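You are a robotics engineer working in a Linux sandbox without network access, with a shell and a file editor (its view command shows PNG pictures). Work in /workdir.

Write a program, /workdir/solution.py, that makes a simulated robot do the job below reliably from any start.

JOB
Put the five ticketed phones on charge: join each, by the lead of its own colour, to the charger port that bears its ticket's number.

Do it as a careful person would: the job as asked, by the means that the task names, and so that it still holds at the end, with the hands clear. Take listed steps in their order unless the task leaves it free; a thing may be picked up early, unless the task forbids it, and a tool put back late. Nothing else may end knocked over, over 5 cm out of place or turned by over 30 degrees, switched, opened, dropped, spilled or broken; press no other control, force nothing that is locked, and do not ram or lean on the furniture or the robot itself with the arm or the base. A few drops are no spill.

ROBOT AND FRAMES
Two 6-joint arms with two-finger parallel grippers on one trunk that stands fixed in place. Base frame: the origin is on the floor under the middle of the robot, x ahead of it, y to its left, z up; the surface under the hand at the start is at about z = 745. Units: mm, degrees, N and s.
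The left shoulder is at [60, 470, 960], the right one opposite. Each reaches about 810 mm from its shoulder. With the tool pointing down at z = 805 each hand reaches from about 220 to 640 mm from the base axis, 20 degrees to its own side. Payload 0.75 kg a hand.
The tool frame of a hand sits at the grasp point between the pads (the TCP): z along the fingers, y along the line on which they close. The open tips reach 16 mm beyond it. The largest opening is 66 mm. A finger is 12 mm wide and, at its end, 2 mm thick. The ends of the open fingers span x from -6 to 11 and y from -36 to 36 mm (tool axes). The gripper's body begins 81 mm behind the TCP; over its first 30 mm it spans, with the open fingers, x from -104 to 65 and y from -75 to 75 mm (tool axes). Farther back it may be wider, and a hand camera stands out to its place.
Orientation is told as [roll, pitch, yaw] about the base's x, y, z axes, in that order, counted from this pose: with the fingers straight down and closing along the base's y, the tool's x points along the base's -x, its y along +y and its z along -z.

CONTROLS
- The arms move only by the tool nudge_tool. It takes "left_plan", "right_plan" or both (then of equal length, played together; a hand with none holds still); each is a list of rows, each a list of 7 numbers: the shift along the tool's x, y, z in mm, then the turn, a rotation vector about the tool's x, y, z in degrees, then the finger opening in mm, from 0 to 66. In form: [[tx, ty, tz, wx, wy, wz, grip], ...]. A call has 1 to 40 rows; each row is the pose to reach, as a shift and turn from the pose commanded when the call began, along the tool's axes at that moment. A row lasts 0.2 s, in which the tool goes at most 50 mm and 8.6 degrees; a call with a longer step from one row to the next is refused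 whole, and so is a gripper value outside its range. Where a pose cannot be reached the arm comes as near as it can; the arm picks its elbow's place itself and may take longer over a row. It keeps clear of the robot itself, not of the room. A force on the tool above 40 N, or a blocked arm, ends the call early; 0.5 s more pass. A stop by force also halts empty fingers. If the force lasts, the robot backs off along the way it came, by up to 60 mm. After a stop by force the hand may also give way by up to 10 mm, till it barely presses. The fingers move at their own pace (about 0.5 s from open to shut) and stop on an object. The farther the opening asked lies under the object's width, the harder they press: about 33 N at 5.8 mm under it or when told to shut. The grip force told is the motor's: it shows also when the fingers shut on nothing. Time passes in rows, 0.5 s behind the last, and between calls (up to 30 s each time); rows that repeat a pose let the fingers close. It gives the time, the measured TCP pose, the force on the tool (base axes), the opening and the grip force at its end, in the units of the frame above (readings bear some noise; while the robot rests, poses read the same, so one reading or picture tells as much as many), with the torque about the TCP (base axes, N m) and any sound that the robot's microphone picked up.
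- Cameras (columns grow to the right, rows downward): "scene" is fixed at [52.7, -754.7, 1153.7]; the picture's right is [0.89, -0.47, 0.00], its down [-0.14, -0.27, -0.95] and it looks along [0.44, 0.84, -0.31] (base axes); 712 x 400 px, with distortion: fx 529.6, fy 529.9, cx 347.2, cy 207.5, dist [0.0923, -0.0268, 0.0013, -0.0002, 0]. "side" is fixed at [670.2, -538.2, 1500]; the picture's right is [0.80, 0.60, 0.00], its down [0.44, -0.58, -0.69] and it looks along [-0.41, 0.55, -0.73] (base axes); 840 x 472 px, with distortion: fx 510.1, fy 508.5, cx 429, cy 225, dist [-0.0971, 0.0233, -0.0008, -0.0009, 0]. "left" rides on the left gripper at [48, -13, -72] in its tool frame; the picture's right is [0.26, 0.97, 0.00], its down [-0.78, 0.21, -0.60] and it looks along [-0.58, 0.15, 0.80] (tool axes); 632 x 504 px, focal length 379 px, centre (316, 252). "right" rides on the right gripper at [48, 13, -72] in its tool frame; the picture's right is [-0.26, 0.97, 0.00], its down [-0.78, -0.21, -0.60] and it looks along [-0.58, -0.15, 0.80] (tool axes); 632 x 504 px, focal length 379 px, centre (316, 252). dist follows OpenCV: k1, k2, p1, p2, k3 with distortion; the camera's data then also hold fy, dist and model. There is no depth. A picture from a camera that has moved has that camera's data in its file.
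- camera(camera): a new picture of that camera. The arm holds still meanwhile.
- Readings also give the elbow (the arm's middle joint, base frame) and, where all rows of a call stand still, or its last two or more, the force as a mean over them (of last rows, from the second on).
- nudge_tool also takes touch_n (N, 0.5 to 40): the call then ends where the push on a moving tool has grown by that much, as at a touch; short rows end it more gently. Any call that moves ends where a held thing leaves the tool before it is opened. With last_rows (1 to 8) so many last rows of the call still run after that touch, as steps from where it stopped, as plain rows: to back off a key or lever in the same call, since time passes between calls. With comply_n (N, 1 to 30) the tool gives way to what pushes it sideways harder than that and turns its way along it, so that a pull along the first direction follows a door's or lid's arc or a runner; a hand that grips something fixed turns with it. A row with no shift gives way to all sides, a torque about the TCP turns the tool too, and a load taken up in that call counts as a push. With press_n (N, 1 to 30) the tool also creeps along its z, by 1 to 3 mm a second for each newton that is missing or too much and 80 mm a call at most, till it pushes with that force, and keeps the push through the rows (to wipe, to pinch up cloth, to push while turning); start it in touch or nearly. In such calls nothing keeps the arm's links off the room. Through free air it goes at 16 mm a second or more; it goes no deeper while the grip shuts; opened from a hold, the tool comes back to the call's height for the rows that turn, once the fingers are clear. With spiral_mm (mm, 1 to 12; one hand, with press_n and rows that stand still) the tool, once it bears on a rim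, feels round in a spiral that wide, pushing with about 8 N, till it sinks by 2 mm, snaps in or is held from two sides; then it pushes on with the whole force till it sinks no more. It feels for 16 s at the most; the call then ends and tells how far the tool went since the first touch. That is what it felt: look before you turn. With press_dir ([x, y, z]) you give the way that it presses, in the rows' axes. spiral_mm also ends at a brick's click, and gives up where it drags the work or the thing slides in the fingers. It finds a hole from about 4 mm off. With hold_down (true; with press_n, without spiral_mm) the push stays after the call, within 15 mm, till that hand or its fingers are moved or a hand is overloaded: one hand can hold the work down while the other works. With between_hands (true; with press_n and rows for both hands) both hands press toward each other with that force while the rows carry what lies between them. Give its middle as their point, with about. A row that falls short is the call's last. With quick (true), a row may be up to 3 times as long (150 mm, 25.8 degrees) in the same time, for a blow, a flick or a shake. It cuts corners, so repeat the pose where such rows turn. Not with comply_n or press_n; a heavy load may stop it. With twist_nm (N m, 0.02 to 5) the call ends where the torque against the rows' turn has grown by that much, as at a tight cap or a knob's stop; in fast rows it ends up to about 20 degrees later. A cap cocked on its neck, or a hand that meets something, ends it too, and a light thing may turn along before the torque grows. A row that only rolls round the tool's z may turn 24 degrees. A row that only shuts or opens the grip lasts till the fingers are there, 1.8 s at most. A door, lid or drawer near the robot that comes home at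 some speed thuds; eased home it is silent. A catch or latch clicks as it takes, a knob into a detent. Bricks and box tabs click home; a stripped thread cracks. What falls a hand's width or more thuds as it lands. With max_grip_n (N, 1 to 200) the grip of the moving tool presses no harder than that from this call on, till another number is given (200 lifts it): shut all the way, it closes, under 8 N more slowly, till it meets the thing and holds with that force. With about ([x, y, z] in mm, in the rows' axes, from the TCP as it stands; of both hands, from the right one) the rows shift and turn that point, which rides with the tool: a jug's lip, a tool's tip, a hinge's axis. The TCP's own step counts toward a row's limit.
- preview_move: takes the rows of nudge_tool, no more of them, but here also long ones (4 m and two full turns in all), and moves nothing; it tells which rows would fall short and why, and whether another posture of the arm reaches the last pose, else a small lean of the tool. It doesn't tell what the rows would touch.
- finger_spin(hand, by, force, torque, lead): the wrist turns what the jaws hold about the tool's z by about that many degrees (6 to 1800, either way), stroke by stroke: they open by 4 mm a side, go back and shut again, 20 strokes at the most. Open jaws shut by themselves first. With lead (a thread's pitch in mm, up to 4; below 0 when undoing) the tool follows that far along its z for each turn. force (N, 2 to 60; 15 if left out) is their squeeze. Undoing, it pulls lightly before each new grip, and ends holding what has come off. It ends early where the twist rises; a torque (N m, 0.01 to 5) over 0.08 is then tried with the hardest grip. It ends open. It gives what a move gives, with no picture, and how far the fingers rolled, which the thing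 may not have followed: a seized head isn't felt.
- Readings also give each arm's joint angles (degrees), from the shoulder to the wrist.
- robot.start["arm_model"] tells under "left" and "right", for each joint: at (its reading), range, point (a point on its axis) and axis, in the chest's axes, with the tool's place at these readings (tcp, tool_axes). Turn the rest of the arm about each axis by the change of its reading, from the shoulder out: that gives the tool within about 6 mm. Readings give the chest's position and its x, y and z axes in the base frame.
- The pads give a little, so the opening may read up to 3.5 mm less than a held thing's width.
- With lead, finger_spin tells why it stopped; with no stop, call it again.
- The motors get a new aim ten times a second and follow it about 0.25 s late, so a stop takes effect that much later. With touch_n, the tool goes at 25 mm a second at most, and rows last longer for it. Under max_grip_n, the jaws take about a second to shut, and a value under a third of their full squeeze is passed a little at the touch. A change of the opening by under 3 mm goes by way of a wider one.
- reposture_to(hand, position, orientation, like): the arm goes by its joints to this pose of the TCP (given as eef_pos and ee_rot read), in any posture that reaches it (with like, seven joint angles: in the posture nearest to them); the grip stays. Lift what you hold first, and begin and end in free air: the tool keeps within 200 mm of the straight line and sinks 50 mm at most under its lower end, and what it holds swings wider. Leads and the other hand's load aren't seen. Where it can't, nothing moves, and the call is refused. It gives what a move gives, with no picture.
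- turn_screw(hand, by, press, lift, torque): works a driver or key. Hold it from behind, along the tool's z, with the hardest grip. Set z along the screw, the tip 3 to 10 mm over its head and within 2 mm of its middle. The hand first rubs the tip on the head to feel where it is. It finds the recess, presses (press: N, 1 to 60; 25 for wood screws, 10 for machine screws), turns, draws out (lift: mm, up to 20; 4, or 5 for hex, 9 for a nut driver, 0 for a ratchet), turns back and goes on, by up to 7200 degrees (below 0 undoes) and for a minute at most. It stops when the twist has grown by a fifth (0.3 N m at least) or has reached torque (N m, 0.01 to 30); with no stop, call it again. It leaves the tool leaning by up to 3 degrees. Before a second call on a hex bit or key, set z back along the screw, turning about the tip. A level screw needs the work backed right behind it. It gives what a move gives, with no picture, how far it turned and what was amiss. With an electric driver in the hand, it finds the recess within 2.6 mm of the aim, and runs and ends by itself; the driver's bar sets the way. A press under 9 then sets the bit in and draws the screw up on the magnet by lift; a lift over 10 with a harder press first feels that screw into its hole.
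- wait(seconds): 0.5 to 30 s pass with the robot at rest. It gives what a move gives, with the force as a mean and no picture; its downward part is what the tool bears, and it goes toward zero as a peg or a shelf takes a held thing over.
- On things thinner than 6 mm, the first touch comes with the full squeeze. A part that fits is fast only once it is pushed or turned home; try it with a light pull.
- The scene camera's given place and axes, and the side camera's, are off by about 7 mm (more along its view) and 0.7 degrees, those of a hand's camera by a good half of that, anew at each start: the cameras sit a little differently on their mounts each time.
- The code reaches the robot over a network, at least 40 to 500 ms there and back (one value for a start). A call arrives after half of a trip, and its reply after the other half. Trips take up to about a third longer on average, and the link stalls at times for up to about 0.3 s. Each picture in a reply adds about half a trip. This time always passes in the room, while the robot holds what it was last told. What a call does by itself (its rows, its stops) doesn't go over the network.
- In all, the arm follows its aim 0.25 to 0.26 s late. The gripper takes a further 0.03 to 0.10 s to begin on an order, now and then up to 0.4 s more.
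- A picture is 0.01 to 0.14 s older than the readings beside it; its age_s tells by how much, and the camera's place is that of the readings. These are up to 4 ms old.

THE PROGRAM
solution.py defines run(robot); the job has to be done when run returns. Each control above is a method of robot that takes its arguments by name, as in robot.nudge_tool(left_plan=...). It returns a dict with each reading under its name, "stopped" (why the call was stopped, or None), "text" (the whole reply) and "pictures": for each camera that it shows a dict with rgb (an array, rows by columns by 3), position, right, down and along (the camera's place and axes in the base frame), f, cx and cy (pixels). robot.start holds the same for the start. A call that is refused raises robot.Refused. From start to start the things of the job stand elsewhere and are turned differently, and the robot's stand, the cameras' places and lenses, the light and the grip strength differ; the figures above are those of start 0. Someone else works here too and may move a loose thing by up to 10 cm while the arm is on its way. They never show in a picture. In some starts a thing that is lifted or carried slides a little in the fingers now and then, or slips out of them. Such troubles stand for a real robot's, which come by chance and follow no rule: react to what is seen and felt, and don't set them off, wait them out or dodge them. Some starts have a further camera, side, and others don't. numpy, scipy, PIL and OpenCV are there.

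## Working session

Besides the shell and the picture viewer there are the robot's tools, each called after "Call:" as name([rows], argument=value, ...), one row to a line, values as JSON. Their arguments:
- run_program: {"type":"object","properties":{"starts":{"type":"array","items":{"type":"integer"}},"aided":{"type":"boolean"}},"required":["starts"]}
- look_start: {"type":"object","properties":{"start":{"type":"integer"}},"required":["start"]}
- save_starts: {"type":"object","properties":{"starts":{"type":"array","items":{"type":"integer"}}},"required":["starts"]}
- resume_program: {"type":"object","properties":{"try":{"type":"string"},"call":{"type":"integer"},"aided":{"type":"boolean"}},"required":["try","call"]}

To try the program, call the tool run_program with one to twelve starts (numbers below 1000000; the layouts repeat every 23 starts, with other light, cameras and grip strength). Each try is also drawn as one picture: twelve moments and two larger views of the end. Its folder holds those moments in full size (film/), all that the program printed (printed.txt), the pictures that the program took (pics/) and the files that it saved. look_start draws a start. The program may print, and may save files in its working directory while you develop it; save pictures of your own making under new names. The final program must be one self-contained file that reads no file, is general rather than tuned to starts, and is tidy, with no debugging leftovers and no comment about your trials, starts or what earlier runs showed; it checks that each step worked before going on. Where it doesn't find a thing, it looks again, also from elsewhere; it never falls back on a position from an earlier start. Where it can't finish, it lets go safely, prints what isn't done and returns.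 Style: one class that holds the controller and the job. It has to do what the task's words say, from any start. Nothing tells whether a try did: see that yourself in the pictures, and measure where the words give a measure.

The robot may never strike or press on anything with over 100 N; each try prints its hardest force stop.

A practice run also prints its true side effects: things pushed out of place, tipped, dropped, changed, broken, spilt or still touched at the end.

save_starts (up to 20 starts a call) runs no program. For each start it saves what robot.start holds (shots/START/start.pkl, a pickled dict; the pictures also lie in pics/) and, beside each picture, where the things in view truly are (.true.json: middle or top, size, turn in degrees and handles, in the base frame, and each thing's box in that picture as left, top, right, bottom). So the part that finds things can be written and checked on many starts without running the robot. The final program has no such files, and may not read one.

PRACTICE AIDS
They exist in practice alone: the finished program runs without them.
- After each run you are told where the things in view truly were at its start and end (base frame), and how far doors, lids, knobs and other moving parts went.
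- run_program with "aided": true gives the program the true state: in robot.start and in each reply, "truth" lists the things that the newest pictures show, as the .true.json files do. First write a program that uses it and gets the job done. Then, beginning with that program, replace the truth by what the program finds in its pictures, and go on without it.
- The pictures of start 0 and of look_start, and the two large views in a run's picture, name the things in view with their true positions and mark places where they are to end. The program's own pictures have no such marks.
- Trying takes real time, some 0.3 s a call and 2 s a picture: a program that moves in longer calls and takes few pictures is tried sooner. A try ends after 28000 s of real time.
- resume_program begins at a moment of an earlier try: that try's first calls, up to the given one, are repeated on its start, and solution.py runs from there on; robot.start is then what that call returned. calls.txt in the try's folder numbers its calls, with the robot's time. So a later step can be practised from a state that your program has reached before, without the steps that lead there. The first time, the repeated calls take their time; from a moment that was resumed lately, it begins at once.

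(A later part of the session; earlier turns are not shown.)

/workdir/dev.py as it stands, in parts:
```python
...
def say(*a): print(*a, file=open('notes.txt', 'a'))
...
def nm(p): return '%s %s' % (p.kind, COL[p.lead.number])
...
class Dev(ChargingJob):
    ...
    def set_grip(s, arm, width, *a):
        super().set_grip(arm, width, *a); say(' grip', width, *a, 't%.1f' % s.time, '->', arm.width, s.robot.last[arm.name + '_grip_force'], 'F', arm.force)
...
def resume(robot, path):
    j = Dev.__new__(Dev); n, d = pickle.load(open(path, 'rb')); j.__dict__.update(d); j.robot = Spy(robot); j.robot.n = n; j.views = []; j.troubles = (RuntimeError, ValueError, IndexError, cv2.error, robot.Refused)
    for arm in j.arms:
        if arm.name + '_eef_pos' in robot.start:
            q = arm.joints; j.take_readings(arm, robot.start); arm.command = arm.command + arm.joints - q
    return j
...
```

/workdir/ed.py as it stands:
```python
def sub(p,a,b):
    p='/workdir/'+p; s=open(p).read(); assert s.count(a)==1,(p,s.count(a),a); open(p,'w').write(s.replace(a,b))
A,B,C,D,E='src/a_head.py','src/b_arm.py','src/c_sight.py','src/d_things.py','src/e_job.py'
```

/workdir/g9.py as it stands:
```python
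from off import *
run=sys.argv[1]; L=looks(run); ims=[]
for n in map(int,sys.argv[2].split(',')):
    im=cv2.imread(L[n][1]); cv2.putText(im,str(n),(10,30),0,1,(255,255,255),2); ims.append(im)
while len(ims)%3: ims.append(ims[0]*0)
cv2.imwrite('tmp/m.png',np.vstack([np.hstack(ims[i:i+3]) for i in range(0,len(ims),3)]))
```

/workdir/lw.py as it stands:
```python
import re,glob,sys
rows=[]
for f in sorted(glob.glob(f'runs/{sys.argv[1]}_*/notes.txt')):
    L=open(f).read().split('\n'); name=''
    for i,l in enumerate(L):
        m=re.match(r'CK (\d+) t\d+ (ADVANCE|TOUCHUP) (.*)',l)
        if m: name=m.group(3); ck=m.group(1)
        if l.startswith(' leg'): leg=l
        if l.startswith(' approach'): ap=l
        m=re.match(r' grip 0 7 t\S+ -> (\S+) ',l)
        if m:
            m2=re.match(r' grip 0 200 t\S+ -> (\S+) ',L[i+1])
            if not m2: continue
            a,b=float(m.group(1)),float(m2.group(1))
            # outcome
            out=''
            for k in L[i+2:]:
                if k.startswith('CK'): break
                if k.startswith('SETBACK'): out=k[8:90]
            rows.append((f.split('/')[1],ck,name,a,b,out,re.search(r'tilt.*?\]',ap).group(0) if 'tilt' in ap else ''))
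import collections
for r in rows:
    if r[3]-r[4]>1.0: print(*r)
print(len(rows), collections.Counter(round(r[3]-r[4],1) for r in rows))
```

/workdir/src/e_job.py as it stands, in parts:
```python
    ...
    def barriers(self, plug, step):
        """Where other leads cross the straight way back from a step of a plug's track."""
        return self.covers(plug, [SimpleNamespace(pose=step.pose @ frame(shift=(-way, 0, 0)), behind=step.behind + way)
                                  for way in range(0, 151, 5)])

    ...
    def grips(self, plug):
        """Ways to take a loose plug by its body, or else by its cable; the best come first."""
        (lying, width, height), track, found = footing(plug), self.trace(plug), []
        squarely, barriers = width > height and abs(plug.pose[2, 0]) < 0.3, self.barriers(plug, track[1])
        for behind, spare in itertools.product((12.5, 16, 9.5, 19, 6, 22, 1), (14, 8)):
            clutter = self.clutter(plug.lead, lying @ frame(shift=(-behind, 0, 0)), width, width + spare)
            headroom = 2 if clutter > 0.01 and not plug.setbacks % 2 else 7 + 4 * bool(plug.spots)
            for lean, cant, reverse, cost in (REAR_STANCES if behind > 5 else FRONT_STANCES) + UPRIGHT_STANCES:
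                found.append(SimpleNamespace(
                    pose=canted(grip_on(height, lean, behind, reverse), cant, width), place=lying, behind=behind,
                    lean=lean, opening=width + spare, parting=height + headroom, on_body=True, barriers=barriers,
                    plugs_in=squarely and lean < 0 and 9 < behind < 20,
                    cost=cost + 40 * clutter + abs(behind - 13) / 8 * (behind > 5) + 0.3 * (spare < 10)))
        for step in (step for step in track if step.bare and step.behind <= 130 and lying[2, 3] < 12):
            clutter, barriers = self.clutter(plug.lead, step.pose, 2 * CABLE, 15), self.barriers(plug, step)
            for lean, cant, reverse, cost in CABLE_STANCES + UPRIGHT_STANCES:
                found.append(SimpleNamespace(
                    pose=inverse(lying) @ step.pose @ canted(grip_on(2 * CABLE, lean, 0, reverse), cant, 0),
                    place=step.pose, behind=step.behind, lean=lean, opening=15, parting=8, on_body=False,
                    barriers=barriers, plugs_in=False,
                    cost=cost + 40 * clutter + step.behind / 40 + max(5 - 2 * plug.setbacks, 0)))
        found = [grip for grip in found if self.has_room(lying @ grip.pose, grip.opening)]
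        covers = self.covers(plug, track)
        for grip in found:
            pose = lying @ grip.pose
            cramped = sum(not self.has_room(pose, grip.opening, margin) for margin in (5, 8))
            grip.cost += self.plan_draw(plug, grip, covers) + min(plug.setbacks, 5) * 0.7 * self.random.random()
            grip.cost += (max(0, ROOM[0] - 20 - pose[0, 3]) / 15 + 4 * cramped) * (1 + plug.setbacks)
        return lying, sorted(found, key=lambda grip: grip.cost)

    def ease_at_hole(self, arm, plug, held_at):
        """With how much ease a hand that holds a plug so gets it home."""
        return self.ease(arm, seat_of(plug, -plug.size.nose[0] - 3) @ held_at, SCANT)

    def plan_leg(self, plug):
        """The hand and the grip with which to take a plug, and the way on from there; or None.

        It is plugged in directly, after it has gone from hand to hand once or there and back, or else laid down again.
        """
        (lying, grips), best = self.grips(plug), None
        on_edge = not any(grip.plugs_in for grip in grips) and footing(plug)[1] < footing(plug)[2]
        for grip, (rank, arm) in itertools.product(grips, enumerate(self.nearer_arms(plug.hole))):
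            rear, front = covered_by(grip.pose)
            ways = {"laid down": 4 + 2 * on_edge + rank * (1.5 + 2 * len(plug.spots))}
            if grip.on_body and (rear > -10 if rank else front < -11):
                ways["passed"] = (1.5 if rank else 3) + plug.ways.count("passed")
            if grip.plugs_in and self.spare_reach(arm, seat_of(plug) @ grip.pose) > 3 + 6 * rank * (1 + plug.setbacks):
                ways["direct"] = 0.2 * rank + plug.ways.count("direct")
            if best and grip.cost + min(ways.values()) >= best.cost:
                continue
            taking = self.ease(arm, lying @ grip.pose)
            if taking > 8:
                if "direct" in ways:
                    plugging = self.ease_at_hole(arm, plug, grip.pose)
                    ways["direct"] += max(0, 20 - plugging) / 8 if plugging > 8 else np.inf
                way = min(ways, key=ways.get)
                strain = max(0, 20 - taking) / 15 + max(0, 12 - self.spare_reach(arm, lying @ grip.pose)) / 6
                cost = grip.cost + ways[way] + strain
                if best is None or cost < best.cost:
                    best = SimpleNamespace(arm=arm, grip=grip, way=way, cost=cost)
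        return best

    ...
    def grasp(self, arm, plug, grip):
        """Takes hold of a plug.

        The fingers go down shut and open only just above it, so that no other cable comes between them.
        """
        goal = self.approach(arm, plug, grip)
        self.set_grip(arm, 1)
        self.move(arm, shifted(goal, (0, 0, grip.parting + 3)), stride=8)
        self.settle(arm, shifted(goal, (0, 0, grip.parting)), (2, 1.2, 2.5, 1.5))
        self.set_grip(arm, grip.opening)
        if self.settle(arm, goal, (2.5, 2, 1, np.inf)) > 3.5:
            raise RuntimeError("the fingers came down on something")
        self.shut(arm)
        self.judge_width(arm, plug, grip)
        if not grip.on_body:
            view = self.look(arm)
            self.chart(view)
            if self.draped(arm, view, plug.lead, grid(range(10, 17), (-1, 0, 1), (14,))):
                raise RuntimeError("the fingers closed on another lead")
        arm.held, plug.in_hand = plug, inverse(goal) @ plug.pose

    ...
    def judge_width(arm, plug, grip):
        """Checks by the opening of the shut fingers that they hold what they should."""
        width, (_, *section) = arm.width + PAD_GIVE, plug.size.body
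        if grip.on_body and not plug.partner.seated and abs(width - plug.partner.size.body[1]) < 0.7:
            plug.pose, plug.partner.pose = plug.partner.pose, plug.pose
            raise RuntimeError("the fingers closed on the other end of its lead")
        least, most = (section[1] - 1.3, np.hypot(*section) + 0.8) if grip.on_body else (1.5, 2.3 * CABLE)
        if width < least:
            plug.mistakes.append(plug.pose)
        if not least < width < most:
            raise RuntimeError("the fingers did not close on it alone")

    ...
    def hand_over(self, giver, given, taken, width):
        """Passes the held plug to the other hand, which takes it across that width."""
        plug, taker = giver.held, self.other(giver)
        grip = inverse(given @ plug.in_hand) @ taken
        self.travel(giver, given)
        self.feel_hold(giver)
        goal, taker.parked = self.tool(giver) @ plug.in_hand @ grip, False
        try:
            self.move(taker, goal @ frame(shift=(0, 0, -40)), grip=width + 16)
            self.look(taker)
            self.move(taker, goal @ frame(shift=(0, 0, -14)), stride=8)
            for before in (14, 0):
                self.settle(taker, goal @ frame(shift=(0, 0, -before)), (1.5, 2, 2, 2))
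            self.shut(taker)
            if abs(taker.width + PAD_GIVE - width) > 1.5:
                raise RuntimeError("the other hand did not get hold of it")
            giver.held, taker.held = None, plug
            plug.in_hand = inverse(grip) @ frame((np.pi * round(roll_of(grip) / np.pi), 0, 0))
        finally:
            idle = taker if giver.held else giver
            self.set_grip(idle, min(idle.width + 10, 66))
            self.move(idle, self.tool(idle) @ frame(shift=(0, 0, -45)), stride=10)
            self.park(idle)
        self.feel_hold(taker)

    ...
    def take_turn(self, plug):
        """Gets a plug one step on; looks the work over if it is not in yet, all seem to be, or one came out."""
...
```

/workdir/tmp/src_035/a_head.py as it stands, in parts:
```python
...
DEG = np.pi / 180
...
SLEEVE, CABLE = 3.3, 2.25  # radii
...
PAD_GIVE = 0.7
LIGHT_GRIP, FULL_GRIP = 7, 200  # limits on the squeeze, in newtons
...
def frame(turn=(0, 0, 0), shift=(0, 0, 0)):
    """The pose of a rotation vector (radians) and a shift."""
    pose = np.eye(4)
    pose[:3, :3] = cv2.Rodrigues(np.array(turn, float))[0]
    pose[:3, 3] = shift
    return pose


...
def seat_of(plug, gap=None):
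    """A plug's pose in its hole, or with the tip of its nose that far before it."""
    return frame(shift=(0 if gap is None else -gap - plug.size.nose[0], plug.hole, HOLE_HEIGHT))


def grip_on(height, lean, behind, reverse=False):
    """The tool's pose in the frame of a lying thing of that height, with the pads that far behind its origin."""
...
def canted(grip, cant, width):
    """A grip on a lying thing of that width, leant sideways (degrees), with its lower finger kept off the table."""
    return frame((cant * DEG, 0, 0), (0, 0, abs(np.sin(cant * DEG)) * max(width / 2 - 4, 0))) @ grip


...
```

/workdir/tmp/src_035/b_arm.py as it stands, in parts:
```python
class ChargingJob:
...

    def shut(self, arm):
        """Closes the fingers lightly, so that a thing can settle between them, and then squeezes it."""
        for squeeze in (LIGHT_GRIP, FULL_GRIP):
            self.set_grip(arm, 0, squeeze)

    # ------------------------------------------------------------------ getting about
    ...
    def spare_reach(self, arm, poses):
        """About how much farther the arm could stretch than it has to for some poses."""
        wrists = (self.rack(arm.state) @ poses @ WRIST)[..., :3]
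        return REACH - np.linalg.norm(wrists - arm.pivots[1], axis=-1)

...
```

View /workdir/tmp/m.png

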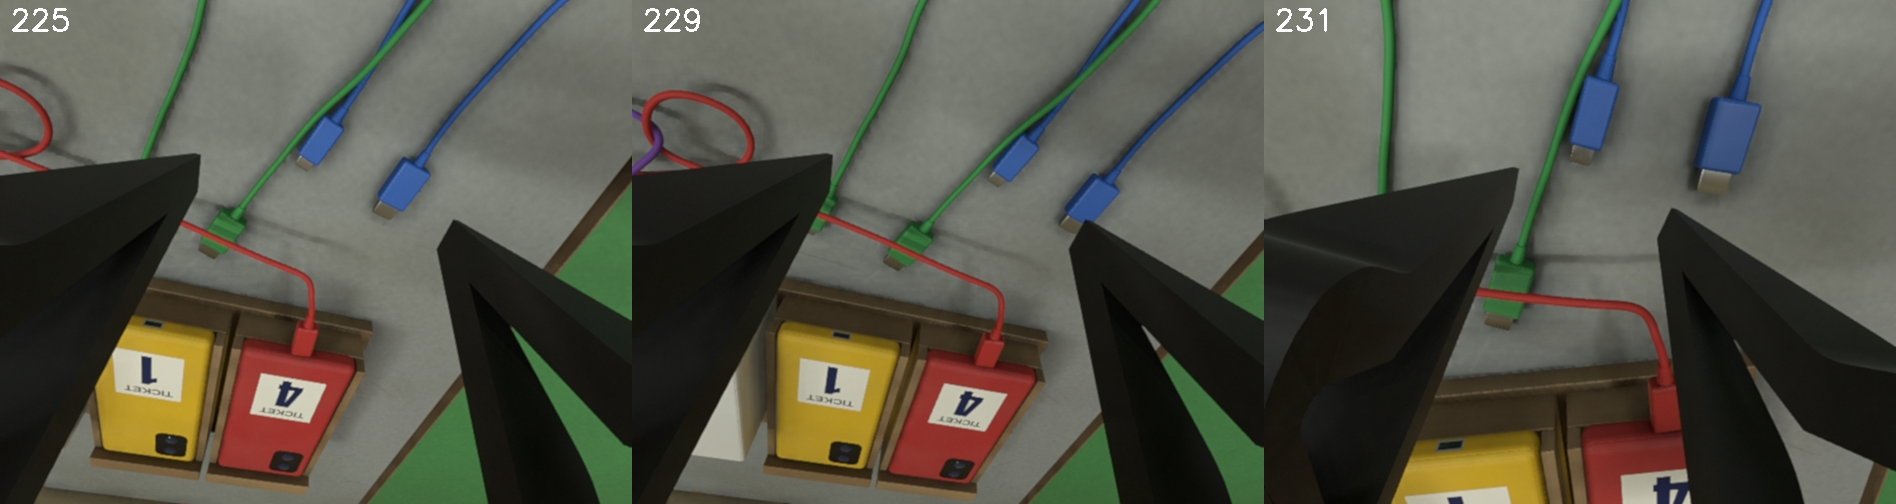

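```bash
cd /workdir && sed -i "s/l.startswith(' approach')/l.startswith('   approach')/" lw.py && python lw.py 035
```

```text
035_start108 251 large yellow 17.2 16.0  tilt 90 z[0. 9.]
035_start108 740 small red 12.2 11.0  tilt 95 z[33. 44.]
035_start119 140 large purple 16.8 15.7  tilt 90 z[0. 9.]
035_start119 222 small blue 14.6 12.6 small blue RuntimeError('the left hand was stopped: stopped in row 4 (left hand):  tilt 90 z[0. 8.]
035_start120 376 large yellow 17.0 15.8  tilt 90 z[0. 9.]
035_start131 533 small blue 12.3 11.1  tilt 90 z[0. 8.]
035_start134 426 large purple 17.5 16.1  tilt 72 z[-3. 17.]
035_start134 481 large purple 16.9 8.6  tilt 90 z[ 0. 18.]
035_start134 509 large purple 17.4 16.0  tilt 81 z[-1. 19.]
035_start134 572 large purple 17.8 15.7  tilt 68 z[-3. 21.]
035_start135 124 large red 16.8 15.7  tilt 80 z[-2. 15.]
035_start135 147 large red 16.6 15.6  tilt 86 z[-1. 11.]
035_start135 388 small yellow 12.6 11.4  tilt 90 z[0. 8.]
035_start135 448 large purple 17.8 16.2  tilt 90 z[0. 9.]
035_start135 448 large purple 17.2 16.0  tilt 90 z[0. 9.]
035_start144 357 small green 3.1 2.0  tilt 84 z[-1. 10.]
035_start144 498 small blue 12.2 11.1  tilt 90 z[0. 8.]
035_start146 173 small red 13.8 12.2  tilt 90 z[0. 8.]
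035_start146 601 large blue 17.2 15.9  tilt 90 z[0. 9.]
245 Counter({0.6: 42, 0.7: 33, 0.5: 31, 0.4: 24, 0.8: 24, 0.9: 22, 0.0: 21, 0.3: 11, 1.0: 8, 0.2: 8, 1.2: 6, 1.1: 4, 0.1: 3, 1.4: 2, 1.6: 2, 2.0: 1, 8.3: 1, 2.1: 1, 1.3: 1})
```

```bash
cd /workdir && python g9.py 035_start130 411,414,421
```

```text
(no output)
```

View /workdir/tmp/m.png

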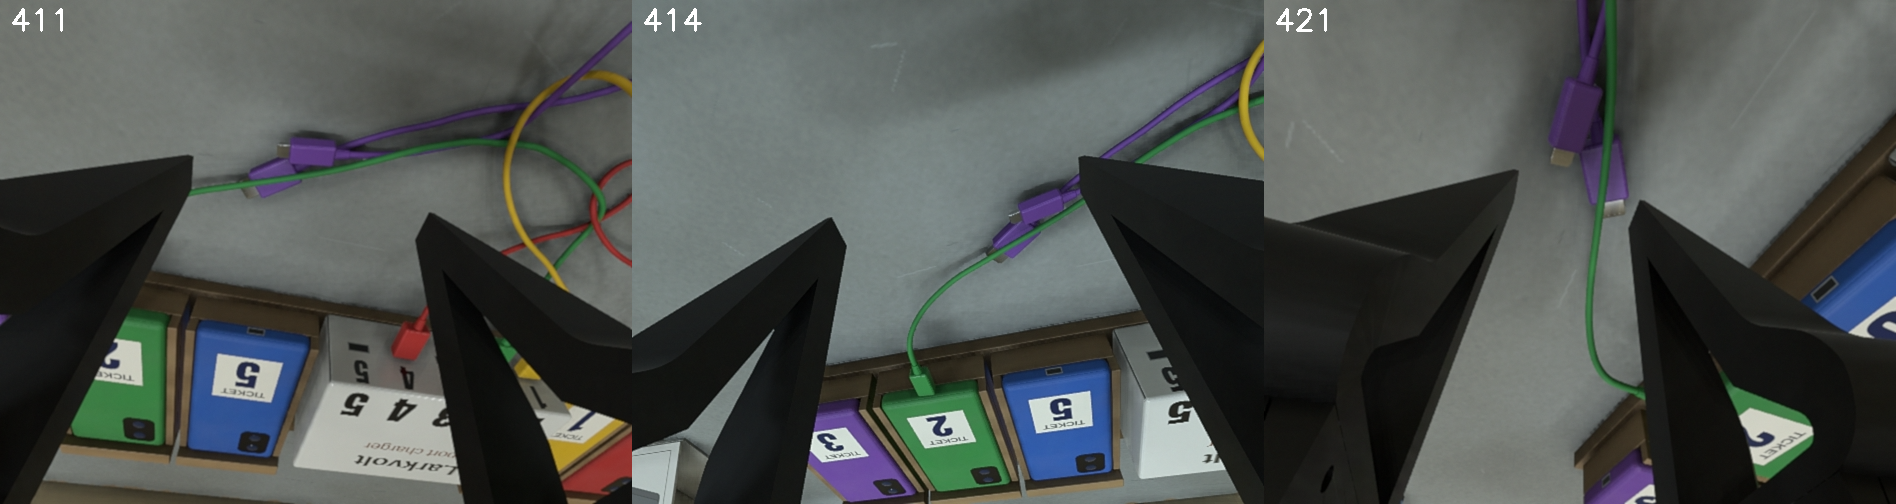

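```bash
cd /workdir && cat >> lw.py <<'EOF'
print()
for r in rows:
    w=12.2 if 'small' in r[2] else 16.7
    if r[3]>w+0.7: print(*r)
EOF
python lw.py 035 | sed -n '21,80p'; grep -n "mistakes" src/*.py; grep -n "def footing" -A16 src/a_head.py; grep -n "def spot_plug" -A45 src/d_things.py; grep -h "settled" runs/0{25,26,27,35}_*/notes.txt | awk '$2>3.5{print $2}' | sort -n | tr '\n' ' '
```

```text
035_start108 435 small purple 13.5 12.9  tilt 90 z[ 0. 14.]
035_start111 400 large purple 18.0 17.3  tilt 75 z[-2. 15.]
035_start119 222 small blue 14.6 12.6 small blue RuntimeError('the left hand was stopped: stopped in row 4 (left hand):  tilt 90 z[0. 8.]
035_start119 426 large green 18.1 17.4 large green RuntimeError('the right hand was stopped: stopped in row 17 (right han tilt 88 z[ 3. 21.]
035_start134 162 large red 17.6 16.7  tilt 82 z[-1. 16.]
035_start134 426 large purple 17.5 16.1  tilt 72 z[-3. 17.]
035_start134 572 large purple 17.8 15.7  tilt 68 z[-3. 21.]
035_start134 802 small red 14.0 13.4  tilt 90 z[ 0. 14.]
035_start134 928 small purple 14.2 13.4  tilt 90 z[ 0. 12.]
035_start134 1178 small purple 13.5 13.2  tilt 90 z[ 0. 14.]
035_start134 1203 small purple 13.6 12.7 small purple RuntimeError('it is not held as it should be') tilt 90 z[ 0. 15.]
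035_start135 448 large purple 17.8 16.2  tilt 90 z[0. 9.]
035_start146 173 small red 13.8 12.2  tilt 90 z[0. 8.]
src/d_things.py:30:                               untidy=False, turns=0, setbacks=0, ways=[], mistakes=[], spots=[])
src/d_things.py:185:        merit = quality - 0.1 * sum(apart(pose, mistake) < 10 for mistake in plug.mistakes[-3:])
src/e_job.py:384:            plug.mistakes.append(plug.pose)
src/e_job.py:399:        plug.pose, plug.seen, plug.mistakes = spot, False, []
395:def footing(plug):
396-    """A level frame in which to grip a loose plug, and the plug's width and height in it."""
397-    pose = frame((0, 0, heading(plug.pose)), middle_of(plug.pose)) @ frame(shift=(12, 0, 0))
398-    width, height = 2 * half_span(plug.size, pose[:3, 1:3].T @ plug.pose[:3, :3])
399-    pose[2, 3] = max(height / 2, pose[2, 3] - 2)
400-    return pose, width, height
401-
402-
403-def cant_of(grip):
404-    """How far (degrees) a tool pose, given in a plug's frame, is canted about the plug's axis."""
405-    return (np.arctan2(grip[2, 1], grip[1, 1]) / DEG + 90) % 180 - 90
406-
407-
408-def roll_of(grip):
409-    """From which side (radians about the plug's axis, from above) a tool pose, given in a plug's frame, comes."""
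410-    return np.arctan2(grip[1, 2], -grip[2, 2])
411-
109:    def spot_plug(self, plug):
110-        """Where the recent pictures most likely show a loose plug, or None."""
111-        loose, best = [end for end in plug.lead.plugs if not end.seated], None
112-        fits = [self.refit(end) for end in loose if end.seen]
113-        for place in [None, *self.lumps(plug.lead)]:
114-            if place is not None:
115-                fits += [self.fit_plug(end, *guess) for end in loose for guess in self.guesses(end, place)]
116-            fits = sorted(filter(None, fits), key=lambda fit: -fit.merit)
117-            distinct = (fit for fit in fits if fit is fits[0] or apart(fit.pose, fits[0].pose) > 12)
118-            best = next((fit for fit in distinct if fit.plug is plug), None)
119-            if best and best.quality > 0.85:
120-                break
121-        return best
122-
123-    def refit(self, plug):
124-        return self.fit_plug(plug, angles_of(plug.pose), middle_of(plug.pose))
125-
126-    def witnesses(self, place):
127-        """The recent pictures that show all round a place; the three closest, the closest first."""
128-        ring = place + grid((-14, 0, 14), (-14, 0, 14), (0,))[None]
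129-        views = [view for view in self.views if (place - view.camera[:3, 3]) @ view.camera[:3, 2] > 20
130-                 and np.sum(sample(view.loose, project(view, view.camera, ring), UNSEEN) == UNSEEN) < 4]
131-        return sorted(views, key=lambda view: np.linalg.norm(place - view.camera[:3, 3]))[:3]
132-
133-    @staticmethod
134-    def match_stencil(views, plug, angles, places):
135-        """How well a plug's stencil matches the pictures at each of some angles, and at which of the places."""
136-        worth = np.array([[0.6] * FREE + [1, 0], [0.3] * FREE + [-1, 0]])
137-        worth[:, plug.lead.number] = -1, 1
138-        turns = Rotation.from_euler("xyz", angles, degrees=True).as_matrix()
139-        above = places[:, 2] - resting_height(plug.size, turns)[:, None]
140-        scores = np.minimum(above + 1, 0) / 20 - np.clip(above, 0, 25) / 400 - np.abs(angles) @ [[0.0005], [0.001], [0]]
141-        for view in views:
142-            points, weights = plug_stencil(plug.size, unit(places.mean(0) - view.camera[:3, 3]) @ turns)
143-            points = np.float32(points @ turns.transpose(0, 2, 1))[:, None] + np.float32(places[:, None])
144-            pixels = project(view, view.camera, points)
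145-            labels = sample(view.loose, pixels.reshape(-1, len(weights), 2), UNSEEN)
146-            scores += (worth[np.int8(weights > 0), labels] @ np.abs(weights)).reshape(scores.shape) / len(views)
147-        return scores.max(1), places[scores.argmax(1)]
148-
149-    def guesses(self, plug, place):
150-        """Two ways, of different headings, in which a plug may lie near a place: its angles and its middle."""
151-        steps = np.arange(-10, 10.1, 2.5)
152-        angles = grid((0, 90), (0, -35, 35) if place[2] > 10 else (0,), range(0, 360, 15))
153-        scores, places = self.match_stencil(self.witnesses(place), plug, angles, place + grid(steps, steps, (0,)))
154-        first = scores.argmax()
3.8 3.8 4.8 7.0 7.1 7.1 7.1 7.2 7.6 7.6 7.6 7.6 
```

```bash
cd /workdir && cat xa.py mk.sh mkfinal.sh; ls x*.py; grep -n "ck\|resume" dev.py | head -40; sed -n 411,483p src/a_head.py; grep -l "other end of its lead" runs/0[23]*/printed.txt
```

```text
def run(robot):
    Dev.limit = 2200
    try: Dev(Spy(robot)).work()
    except TimeoutError: say('TIMEOUT')
    except Exception: say(traceback.format_exc()); raise
    say('END')
#!/bin/bash
cd /workdir && cat src/[a-y]_*.py dev.py "$1" > solution.py && python -m py_compile solution.py
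#!/bin/bash
cd /workdir && cat src/[a-y]_*.py final_run.py > solution.py && python -m py_compile solution.py
x1.py
x2.py
x3.py
x4.py
xa.py
xb.py
xc.py
xh.py
xp.py
3:import pickle, os, time, traceback
28:        pickle.dump((s.robot.n, d), open('ck%04d.pkl' % s.robot.n, 'wb')); say('CK', s.robot.n, 't%.0f' % s.robot.last['time'], tag)
35:    def sight_rack(s, arm, view):
37:        pickle.dump((s.robot.n, s.arms.index(arm) if False else int(arm is s.arms[1]), {k: v for k, v in s.__dict__.items() if k not in ('robot', 'table', 'views', 'troubles')}, {k: t for k, t in s.robot.truth.items() if s.robot.tn[k] == s.robot.n}, s.robot.c), open('looks.pkl', 'ab'))
38:        n = super().sight_rack(arm, view); d = twist(inverse(a) @ s.tool(arm))
110:    def covers(s, plug, track):
111:        if not hasattr(track[0], "bare"): return super().covers(plug, track)
112:        r = super().covers(plug, track)
121:def resume(robot, path):
122:    j = Dev.__new__(Dev); n, d = pickle.load(open(path, 'rb')); j.__dict__.update(d); j.robot = Spy(robot); j.robot.n = n; j.views = []; j.troubles = (RuntimeError, ValueError, IndexError, cv2.error, robot.Refused)


def covered_by(grip):
    """From where to where along a plug the ends of the fingers cover it."""
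    along = carry(grip, np.linspace(FINGERTIP, FINGER_HULL[4:], 5)[:2].reshape(-1, 3))[:, 0]
    return along.min(), along.max()


def second_grip(plug, at_front):
    """How a second hand can take a held plug, clear of the first; or None.

    It takes the front across the plug's thickness, or the rear across its width, as is needed to plug it in.
    """
    (_, width, height), (rear, front) = plug.size.body, covered_by(inverse(plug.in_hand))
    grip = frame((90 * DEG, 0, 0)) @ grip_on(width, FRONT_LEAN, 1) if at_front else grip_on(height + 1, REAR_LEAN, 18)
    gap = covered_by(grip)[0] - front if at_front else rear - covered_by(grip)[1]
    return shifted(grip, (np.clip(5 - gap, -2.5, 2.5) * (1 if at_front else -1), 0, 0)) if gap > -1 else None


def fit_to_plug_in(plug):
    """Whether a held plug sits in the fingers so that the hand can take it into its hole."""
    grip = inverse(plug.in_hand)
    return 0.15 < grip[0, 2] < 0.8 and abs(cant_of(grip)) < plug.size.cant and carry(grip, FINGERTIP)[:, 0].max() < -2


def laying_poses(plug, opening):
    """Tool poses, in the frame of a spot on the table, in which a held plug is laid down; the flattest come first."""
    cant = cant_of(inverse(plug.in_hand))
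    upright = frame((-cant * DEG, 0, 0)) @ inverse(plug.in_hand)
    lean = np.arctan2(upright[0, 2], -upright[2, 2]) / DEG
    upright = frame((0, (lean - np.clip(lean, -30, 40)) * DEG, 0)) @ upright
    cants = [np.clip(cant, -most, most) for most in (40, 20, 0)]
    if abs(cant) > 75:
        cants.insert(plug.turns % 2, -cants[0])
    for cant in cants:
        grip = frame((cant * DEG, 0, 0)) @ upright
        body = carry(grip @ plug.in_hand, corners((-plug.size.body[0], 0), *plug.size.body[1:]))
        yield shifted(grip, (0, 0, -min(body[:, 2].min() - 0.5, carry(grip, finger_points(opening))[:, 2].min() - 1.5)))


def nose_tip(plug):
    """The tip of a held plug's nose, in the tool's frame."""
    return carry(plug.in_hand, (plug.size.nose[0], 0, 0))


def astray(plug, tip):
    """Whether the tip of a plug's nose has slid off its hole."""
    return tip[0] > 0 and max(tip[0] - plug.size.nose[0], *np.abs(tip[1:] - (plug.hole, HOLE_HEIGHT))) > ASTRAY


def seat_of(plug, gap=None):
    """A plug's pose in its hole, or with the tip of its nose that far before it."""
    return frame(shift=(0 if gap is None else -gap - plug.size.nose[0], plug.hole, HOLE_HEIGHT))


def grip_on(height, lean, behind, reverse=False):
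    """The tool's pose in the frame of a lying thing of that height, with the pads that far behind its origin."""
    pose = hand_pose((0, 0, 0), pitch=lean, yaw=180 * reverse)
    pose[2, 3] = min(2.0, height - 4) - height / 2 - carry(pose, FINGERTIP)[:, 2].min()
    pad = carry(pose, (4, 0, 0))
    pose[0, 3] = -behind - pad[0] - pose[0, 2] * (1.5 - pad[2]) / pose[2, 2]
    return pose


def canted(grip, cant, width):
    """A grip on a lying thing of that width, leant sideways (degrees), with its lower finger kept off the table."""
    return frame((cant * DEG, 0, 0), (0, 0, abs(np.sin(cant * DEG)) * max(width / 2 - 4, 0))) @ grip


def finger_points(opening):
    """Points along the edges of both fingers, in the tool's frame."""
    edges = np.linspace(FINGER_HULL[:4], FINGER_HULL[[4, 5, 4, 5]], 8).reshape(-1, 3) + (0, opening / 2, 0)
    return np.r_[edges, edges * (1, -1, 1)]
runs/027_start62/printed.txt
```

```bash
cd /workdir && sed -n 115,140p dev.py; cat xb.py xc.py; grep -n "CK 605" -A42 runs/035_start134/notes.txt | cut -c1-200 | grep -v "^[0-9]*-  #"; python g9.py 035_start134 $(grep -A30 "CK 605" runs/035_start134/notes.txt | grep " look " | head -3 | sed 's/ *#\([0-9]*\).*/\1/' | paste -sd,)
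```

```text
        def wrapped(*a):
            try: step(*a)
            except s.troubles as e:
                if subject.startswith('look'): say('SETBACK inspect', repr(e))
                raise
        return super().succeeds(subject, wrapped, *a)
def resume(robot, path):
    j = Dev.__new__(Dev); n, d = pickle.load(open(path, 'rb')); j.__dict__.update(d); j.robot = Spy(robot); j.robot.n = n; j.views = []; j.troubles = (RuntimeError, ValueError, IndexError, cv2.error, robot.Refused)
    for arm in j.arms:
        if arm.name + '_eef_pos' in robot.start:
            q = arm.joints; j.take_readings(arm, robot.start); arm.command = arm.command + arm.joints - q
    return j
def true_plug(j, plug, age=0):
    name = nm(plug) + ' plug'; t = j.robot.truth.get(name)
    if not t or j.robot.tn[name] < j.robot.n - age: return ''
    a = (t['yaw'] + 90) * DEG; d = (plug.size.body[0] - plug.size.nose[0]) / 2
    return 'TRUE %s yaw %s tilt %s' % ((np.array(t['centre']) - (525, j.robot.c or 0, 745) + (d * np.cos(a), d * np.sin(a), 0)).round(1), t['yaw'] + 90, '%s z%s' % (t.get('tilt'), np.array(t.get('foot_top_z', [0, 0])) - 745))
MOST_SETBACKS = 1
class Quick(Dev):
    limit = 420; peek = True
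    def look_down(s, place, arms):
        s.tries = getattr(s, 'tries', 0) + 1
        if s.tries > 3: raise RuntimeError('not found quickly')
        return super().look_down(place, arms)
    def advance(s, *a): s.tries = 0; return super().advance(*a)
    def inspect(s): raise TimeoutError
def run(robot):
    try: Quick(Spy(robot)).work()
    except TimeoutError: pass
    except Exception: say(traceback.format_exc()); raise
    say('END')
class Drag(Dev):
    def let_go(s, arm, spare=12):
        p = arm.held
        if p and p.seated and p.kind == 'small' and s.drags:
            d = s.drags.pop(0); here = s.tool(arm); say('DRAG', d)
            s.move(arm, shifted(here, (-d, 0, 0)), *([shifted(here, (-d, 0, -25))] if d > 76 else []), stride=5)
        super().let_go(arm, spare)
def run(robot):
    j = Drag(Spy(robot)); k = int(abs(robot.start['left_eef_pos'][0]) * 10) % 4
    j.drags = [(90, 120, 140, 105)[k], (40, 130, 65, 85)[k]]
    try:
        j.survey(); order = [p for p in j.working_order() if p.kind == 'small']
        order = [p for p in order if COL[p.lead.number] in ('green', 'red')]
        for p in order:
            for _ in range(3):
                if not p.seated: j.take_turn(p)
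            if p.seated: j.succeeds('looking', j.restore_phone, p); say('HOME', j.is_home(p))
    except Exception: say(traceback.format_exc()); raise
    say('END')
969:CK 605 t1147 ADVANCE large purple
972-   fit large purple [-91.1 156.8  11.3] [  0.3 -17.4  13.8] q 0.85 m 0.85 looks 1 cpu 0.1
975-   fit large purple [-91.1 155.7   3. ] [ 0.  28.   7.4] q 0.86 m 0.86 looks 2 cpu 0.1
976- found large purple [-91.1 155.7   3. ] [ 0.  28.   7.4] TRUE [-107.3  152.2    9. ] yaw 192.0 tilt 69 z[-3. 20.]
977-   covers []
978- leg left laid down cost 4.4 grip 0.4 [ 5.8  0.  14.1] [ 0. 12.  0.] 24.700285313018924 behind 1 draw 25 body cpu 0.1
979- spot [-95. 140.   0.] [0.  0.  2.9] cpu 0.0
984-   approach [-91.7 155.2   5. ] [ 1.9 32.6  9. ] TRUE [-107.3  152.2    9. ] yaw 192.0 tilt 69 z[-3. 20.] goal [-84.1 156.4  23.6] [ 0. 12.  9.]
985- grip 1 t1161.0 -> 0.1 26.0 F [0.  0.6 0.8]
988-     trim to [-91.3 155.3  27.8] off [ 0.3 -1.   1.6] fr [33. 82. 41.]
989-   settled 1.6 above
990- grip 24.700285313018924 t1165.7 -> 24.9 0.0 F [-1.5  0.5 -0.6]
992-     trim to [-91.3 155.3   8.8] off [ 0.6 -0.9  1.5] fr [33. 82. 43.]
994-     trim to [-91.3 155.3   8.8] off [ 0.5 -0.7  0.4] fr [33. 82. 45.]
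995-   settled 0.4 above
996- grip 0 7 t1170.2 -> 16.9 5.1 F [-2.5  1.1  0.7]
997- grip 0 200 t1171.6 -> 16.0 29.0 F [-0.1 -0.1 -0.1]
1000- held True [-0.5  0.1 19.1] [ -1.2 -13.   -0.5] [-114.3  148.8   50. ] [ 1.9 25.9 10.2] TRUE [-130.3  145.7   54. ] yaw 189.0 tilt 69 z[43. 65.]
1001- MEETING True [-12.8   6.1] None cpu 0.0
1002- spot [-95. 140.   0.] [0.  0.  4.6] cpu 0.0
1005- grip 28.0 t1182.3 -> 28.1 0.0 F [-0.2 -0.3 -0.1]
1007-CK 627 t1185 PHONES
1011-   phone green [   0. -220.   40.] [0. 0. 0.] [0. 0. 0.]
```

View /workdir/tmp/m.png

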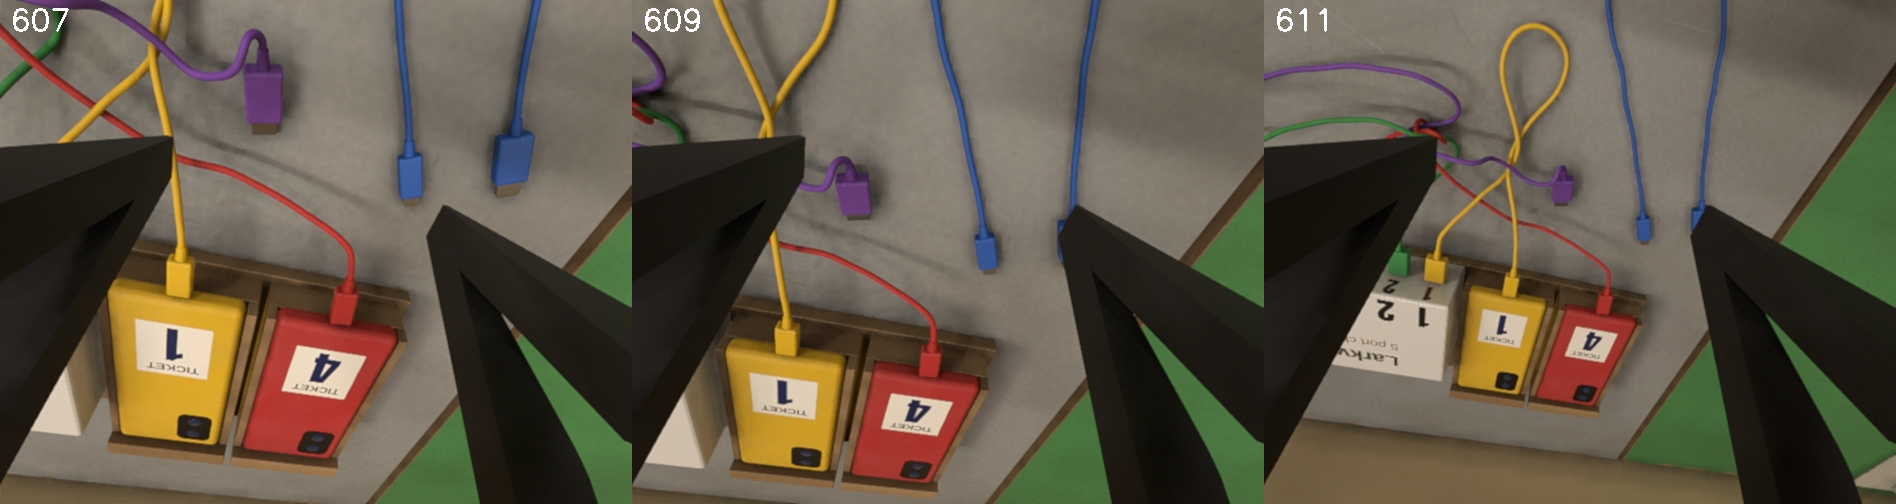

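```bash
cd /workdir && cat > p1.py <<'EOF'
from ed import *
sub(E, '''        squarely, barriers = width > height and abs(plug.pose[2, 0]) < 0.3, self.barriers(plug, track[1])
''', '''        dip, barriers = -np.arcsin(plug.pose[2, 0] * (abs(plug.pose[2, 0]) > 0.2)), self.barriers(plug, track[1])
''')
sub(E, '''                found.append(SimpleNamespace(
                    pose=canted(grip_on(height, lean, behind, reverse), cant, width), place=lying, behind=behind,
                    lean=lean, opening=width + spare, parting=height + headroom, on_body=True, barriers=barriers,
                    plugs_in=squarely and lean < 0 and 9 < behind < 20,
''', '''                pose = canted(grip_on(height, lean, behind, reverse), cant, width)
                squarely = width > height and not cant and not reverse
                found.append(SimpleNamespace(
                    pose=pose, held_at=frame((0, -dip, 0)) @ pose, place=lying, behind=behind, lean=lean,
                    opening=width + spare, parting=height + headroom, on_body=True, barriers=barriers,
                    plugs_in=squarely and -48 < lean - dip / DEG < -14 and 9 < behind < 20,
''')
sub(E, '''            if grip.plugs_in and self.spare_reach(arm, seat_of(plug) @ grip.pose) > 3 + 6 * rank * (1 + plug.setbacks):
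''', '''            least = 3 + 6 * rank * (1 + plug.setbacks)
            if grip.plugs_in and self.spare_reach(arm, seat_of(plug) @ grip.held_at) > least:
''')
sub(E, "plugging = self.ease_at_hole(arm, plug, grip.pose)", "plugging = self.ease_at_hole(arm, plug, grip.held_at)")
sub(B, '''    def shut(self, arm):
        """Closes the fingers lightly, so that a thing can settle between them, and then squeezes it."""
        for squeeze in (LIGHT_GRIP, FULL_GRIP):
            self.set_grip(arm, 0, squeeze)
''', '''    def shut(self, arm, widest):
        """Closes the fingers lightly on a thing, and then squeezes it unless it is too wide; gives its width."""
        self.set_grip(arm, 0, LIGHT_GRIP)
        if arm.width > widest:
            return arm.width
        self.set_grip(arm, 0)
        return arm.width + PAD_GIVE
''')
sub(E, '''        The fingers go down shut and open only just above it, so that no other cable comes between them.
''', '''        The fingers go down shut and open only just above it, so that no other cable comes between them.
        As it may lie on top of another plug, they close where they are held up at every second try.
''')
sub(E, '''(2.5, 2, 1, np.inf)) > 3.5:
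            raise RuntimeError("the fingers came down on something")
        self.shut(arm)
        self.judge_width(arm, plug, grip)
''', '''(2.5, 2, 1, np.inf)) > (3.5, 9)[plug.setbacks % 2]:
            raise RuntimeError("the fingers came down on something")
        self.close_on(arm, plug, grip)
''')
sub(E, '''    @staticmethod
    def judge_width(arm, plug, grip):
        """Checks by the opening of the shut fingers that they hold what they should."""
        width, (_, *section) = arm.width + PAD_GIVE, plug.size.body
''', '''    def close_on(self, arm, plug, grip):
        """Shuts the fingers, and checks by their opening that they hold what they should."""
        section = plug.size.body[1:]
        least, most = (section[1] - 1.3, np.hypot(*section)) if grip.on_body else (1.5, 2.3 * CABLE)
        width = self.shut(arm, most)
''')
sub(E, '''        least, most = (section[1] - 1.3, np.hypot(*section) + 0.8) if grip.on_body else (1.5, 2.3 * CABLE)
''', '')
sub(E, '''            self.shut(taker)
            if abs(taker.width + PAD_GIVE - width) > 1.5:
''', '''            if abs(self.shut(taker, width + 6) - width) > 1.5:
''')
EOF
python p1.py; grep -n "judge_width\|shut(" dev.py src/*.py; cat x4.py; cat xh.py | head -30; python - <<'EOF'
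import re,glob
for f in sorted(glob.glob('/workdir/runs/035_*/notes.txt')):
    L=open(f).read().split('\n')
    for i,l in enumerate(L):
        m=re.match(r' grip 0 7 t\S+ -> (\S+) ',l)
        if m and float(m.group(1))<7.4: print(f[14:26],m.group(1),L[i+1][:40])
EOF
```

```text
src/b_arm.py:230:    def shut(self, arm, widest):
src/e_job.py:382:        width = self.shut(arm, most)
src/e_job.py:433:            if abs(self.shut(taker, width + 6) - width) > 1.5:
def run(robot):
    j = Dev(Spy(robot)); j.survey(); log = []
    plug = [p for p in j.plugs if p.kind == 'large' and p.lead.number == 1][0]
    if j.robot.c in (55, 155): plug = [p for p in j.plugs if p.kind == 'large' and p.lead.number == 0][0]
    v = j.find(plug); leg = j.plan_leg(v, plug); arm = leg.arm
    j.pick(arm, plug, leg.grip); j.check_hold(arm)
    n = plug.size.nose[0]; y = 31 if arm.side > 0 else -62 - 0
    at = lambda gap: frame(shift=(-n - gap, y + 15.5, 56)) @ inverse(plug.in_hand)
    j.travel(arm, shifted(at(25), (0, 0, 10))); j.move(arm, at(10), stride=5); j.check_hold(arm); j.move(arm, at(2), stride=3); j.check_hold(arm)
    def rec(tag):
        J = j.forward(arm, arm.joints)[1]; tau = J.T @ np.r_[arm.torque * 1000, arm.force] / 1000
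        log.append((tag, arm.command.copy(), arm.joints.copy(), arm.force, arm.torque, J))
        say(tag, fmt(j.tool(arm)), 'e', ((arm.command - arm.joints) / DEG).round(2).tolist(), 'tau', tau.round(2).tolist(), 'F', arm.force)
        pickle.dump(log, open('k.pkl', 'wb'))
    def step(d):
        T = shifted(j.forward(arm, arm.command)[0], d); c = j.backward(arm, T, arm.command)[0]; j.send(arm, [c, c]); rec(str(d))
    def pic():
        s = arm.state.copy(), arm.covariance.copy(); ih = plug.in_hand.copy()
        arm.covariance[SLACK, SLACK] += np.diag(SLACK_SPREAD ** 2 * 9); j.sight_held_plug(arm, j.look(arm)); arm.state, arm.covariance = s; plug.in_hand = ih
    rec('start')
    for k in range(9):
        step((1.5, 0, 0.9))
        if k % 3 == 2: pic()
    for d in ((0, 2, 0), (0, -2, 0), (0, -2, 0), (0, 2, 0), (0, 0, 2), (0, 0, -2), (0, 0, -2), (0, 0, 2)): step(d)
    pic()
    for k in range(5): step((-3, 0, -1.8))
    pic()
    say('END')
class Enough(Exception): pass
class Half(Dev):
    stop_at = None
    def send(s, arm, commands):
        super().send(arm, commands)
        if s.feeding and s.stop_at is not None and s.nose(arm)[0] > s.stop_at:
            s.stop_at = None; raise Enough
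    def plug_in(s, arm):
        p = arm.held
        if getattr(p, 'halved', False): return super().plug_in(arm)
        p.halved = True; s.stop_at = s.random.uniform(2.5, 4.5) if p.kind == 'large' else s.random.uniform(1.8, 2.8)
        try: return super().plug_in(arm)
        except Enough: pass
        finally: s.stop_at = None
        say(' HALF', nm(p), s.nose(arm), 'snapped', s.snapped)
        slack = np.r_[(arm.joints + s.softness(arm, arm.joints)[0])[:3], arm.command[3:]]
        s.send(arm, [slack]); s.let_go(arm, p.size.spare)
        p.seated = s.popped = True
        say(' HALF HOME', s.is_home(p))
        p.seated, p.seen, p.pose, s.popped = False, False, frame(shift=(-50, p.hole, 0)), False
    def inspect(s, th):
        if th: super().inspect(th)
def run(robot):
    try:
        if robot.start['time'] > 100:
            j = resume(robot, '/workdir/runs/024_start42/ck0717.pkl')
            for arm in j.arms: arm.friction = getattr(arm, 'friction', FRICTION)
            for p in j.plugs: p.size = PLUGS[p.kind]
            for _ in range(3):
                for p in j.plugs:
035_start108 2.8  grip 0 200 t247.4 -> 2.8 9.3 F [-2.1  3
035_start120 2.6  grip 0 200 t918.3 -> 2.1 12.2 F [-2.3 -
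035_start130 0.0  grip 0 200 t1198.8 -> 0.0 16.8 F [-2.  
035_start130 2.9  grip 0 200 t1738.1 -> 2.0 33.0 F [-0.7 
035_start131 2.8  grip 0 200 t240.5 -> 1.8 32.9 F [-0.4  
035_start134 0.0  grip 0 200 t1405.5 -> 0.0 18.3 F [-0.6 
035_start134 2.9  grip 0 200 t1457.3 -> 2.9 8.7 F [-2.   
035_start134 2.7  grip 0 200 t1667.1 -> 2.7 7.7 F [-2.  -
035_start134 0.0  grip 0 200 t1889.6 -> 0.0 10.5 F [-1.3 
035_start134 2.6  grip 0 200 t2082.5 -> 2.6 11.9 F [-1.6 
035_start135 0.1  grip 0 200 t357.2 -> 0.1 20.4 F [-3.3 -
035_start135 3.0  grip 0 200 t433.2 -> 3.0 4.5 F [-1.6 -1
035_start135 2.9  grip 0 200 t849.8 -> 2.9 7.4 F [0.5 1.1
035_start143 3.0  grip 0 200 t267.7 -> 2.2 25.2 F [-0.2  
035_start144 0.1  grip 0 200 t259.6 -> 0.1 18.8 F [-1.7  
035_start144 0.1  grip 0 200 t301.0 -> 0.1 0.0 F [-0.3  1
035_start144 3.1  grip 0 200 t340.9 -> 3.1 5.3 F [-0.2  0
035_start144 3.1  grip 0 200 t632.7 -> 2.0 33.5 F [-1.7  
035_start144 3.4  grip 0 200 t1110.3 -> 2.5 32.9 F [-3.3 
035_start146 7.1  grip 0 200 t679.0 -> 7.1 23.1 F [-1.9  
035_start157 0.0  grip 0 200 t376.2 -> 0.0 5.1 F [-1.5  0
```

```bash
cd /workdir && cat > xr.py <<'EOF'
def run(robot):
    t = robot.start['time']
    cases = {1147: ('035_start134/ck0605', 8), 694: ('035_start130/ck0409', 4), 338: ('035_start119/ck0222', 4)}
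    k = min(cases, key=lambda c: abs(c - t)); path, turns = cases[k]
    j = resume(robot, f'/workdir/runs/{path}.pkl'); Dev.limit = 5000
    try:
        first = {1147: 'large purple', 694: 'small purple', 338: 'small blue'}[k]
        p = next(p for p in j.plugs if nm(p) == first)
        order = [p, p.partner] + ([q for q in j.plugs if q.seated] if k == 1147 else [])
        for _ in range(turns):
            due = [q for q in order if not q.seated]
            if due: j.take_turn(due[0])
    except Exception: say(traceback.format_exc()); raise
    say('END')
EOF
./mk.sh xr.py; sed -n '604,606p' runs/035_start134/calls.txt; sed -n '408,410p' runs/035_start130/calls.txt; sed -n '221,223p' runs/035_start119/calls.txt
```

```text
604 1146.9 s nudge_tool
605 1147.3 s camera
606 1149.8 s nudge_tool
408 694.0 s nudge_tool
409 694.3 s camera
410 698.1 s nudge_tool
221 334.9 s nudge_tool
222 337.7 s nudge_tool
223 341.5 s nudge_tool
```

Call:
resume_program(try="035_start119", call=222, aided=true)

```text
start 119: the program ran to its end; ended at 593 s after 157 calls; force stops 0; side effects: none; picture: runs/036_start119/film.png
truly, at the start (base frame, mm): red lead middle [290.0, -80.0, 749.0]; large red plug middle [390.0, 10.0, 749.0], turned -64.0 degrees; small red plug middle [409.0, -47.0, 749.0], turned -54.0 degrees; yellow lead middle [324.0, -335.0, 747.0]; large yellow plug middle [444.0, -285.0, 749.0], turned -79.0 degrees; small yellow plug middle [453.0, -336.0, 749.0], turned -79.0 degrees; blue lead middle [295.0, 267.0, 748.0]; large blue plug middle [422.0, 253.0, 749.0], turned -104.0 degrees; small blue plug middle [409.0, 203.0, 749.0], turned -111.0 degrees; green lead middle [355.0, 180.0, 748.0]; large green plug middle [475.0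, 159.0, 749.0], turned -115.0 degrees; small green plug middle [468.0, 107.0, 749.0], turned -107.0 degrees; purple lead middle [271.0, -103.0, 748.0]; large purple plug middle [400.0, -118.0, 750.0], turned -105.0 degrees; small purple plug middle [383.0, -165.0, 749.0], turned -106.0 degrees; green phone middle [600.0, -215.0, 785.0], turned -90.0 degrees
truly, at the end (base frame, mm): red lead middle [454.0, 82.0, 764.0]; large red plug middle [516.0, -26.0, 785.0], turned -91.0 degrees; small red plug middle [516.0, 224.0, 785.0], turned 93.0 degrees; yellow lead middle [324.0, -335.0, 747.0]; large yellow plug middle [444.0, -285.0, 749.0], turned -79.0 degrees; small yellow plug middle [453.0, -336.0, 749.0], turned -79.0 degrees; blue lead middle [410.0, -59.0, 764.0]; large blue plug middle [516.0, -57.0, 785.0], turned 89.0 degrees; small blue plug middle [516.0, -125.0, 785.0], turned -90.0 degrees; green lead middle [296.0, -6.0, 751.0]; large green plug middle [350.0, -72.0, 749.0], turned 96.0 degrees; small green plug middle [432.0, 76.0, 752.0], turned 150.0 degrees; purple lead middle [454.0, -117.0, 763.0]; large purple plug middle [516.0, 5.0, 785.0], turned -92.0 degrees; small purple plug middle [517.0, -305.0, 785.0], turned -90.0 degrees; blue phone middle [600.0, -125.0, 785.0], turned -90.0 degrees
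Setback with the small plug for bay 3: the fingers did not close on it alone
```

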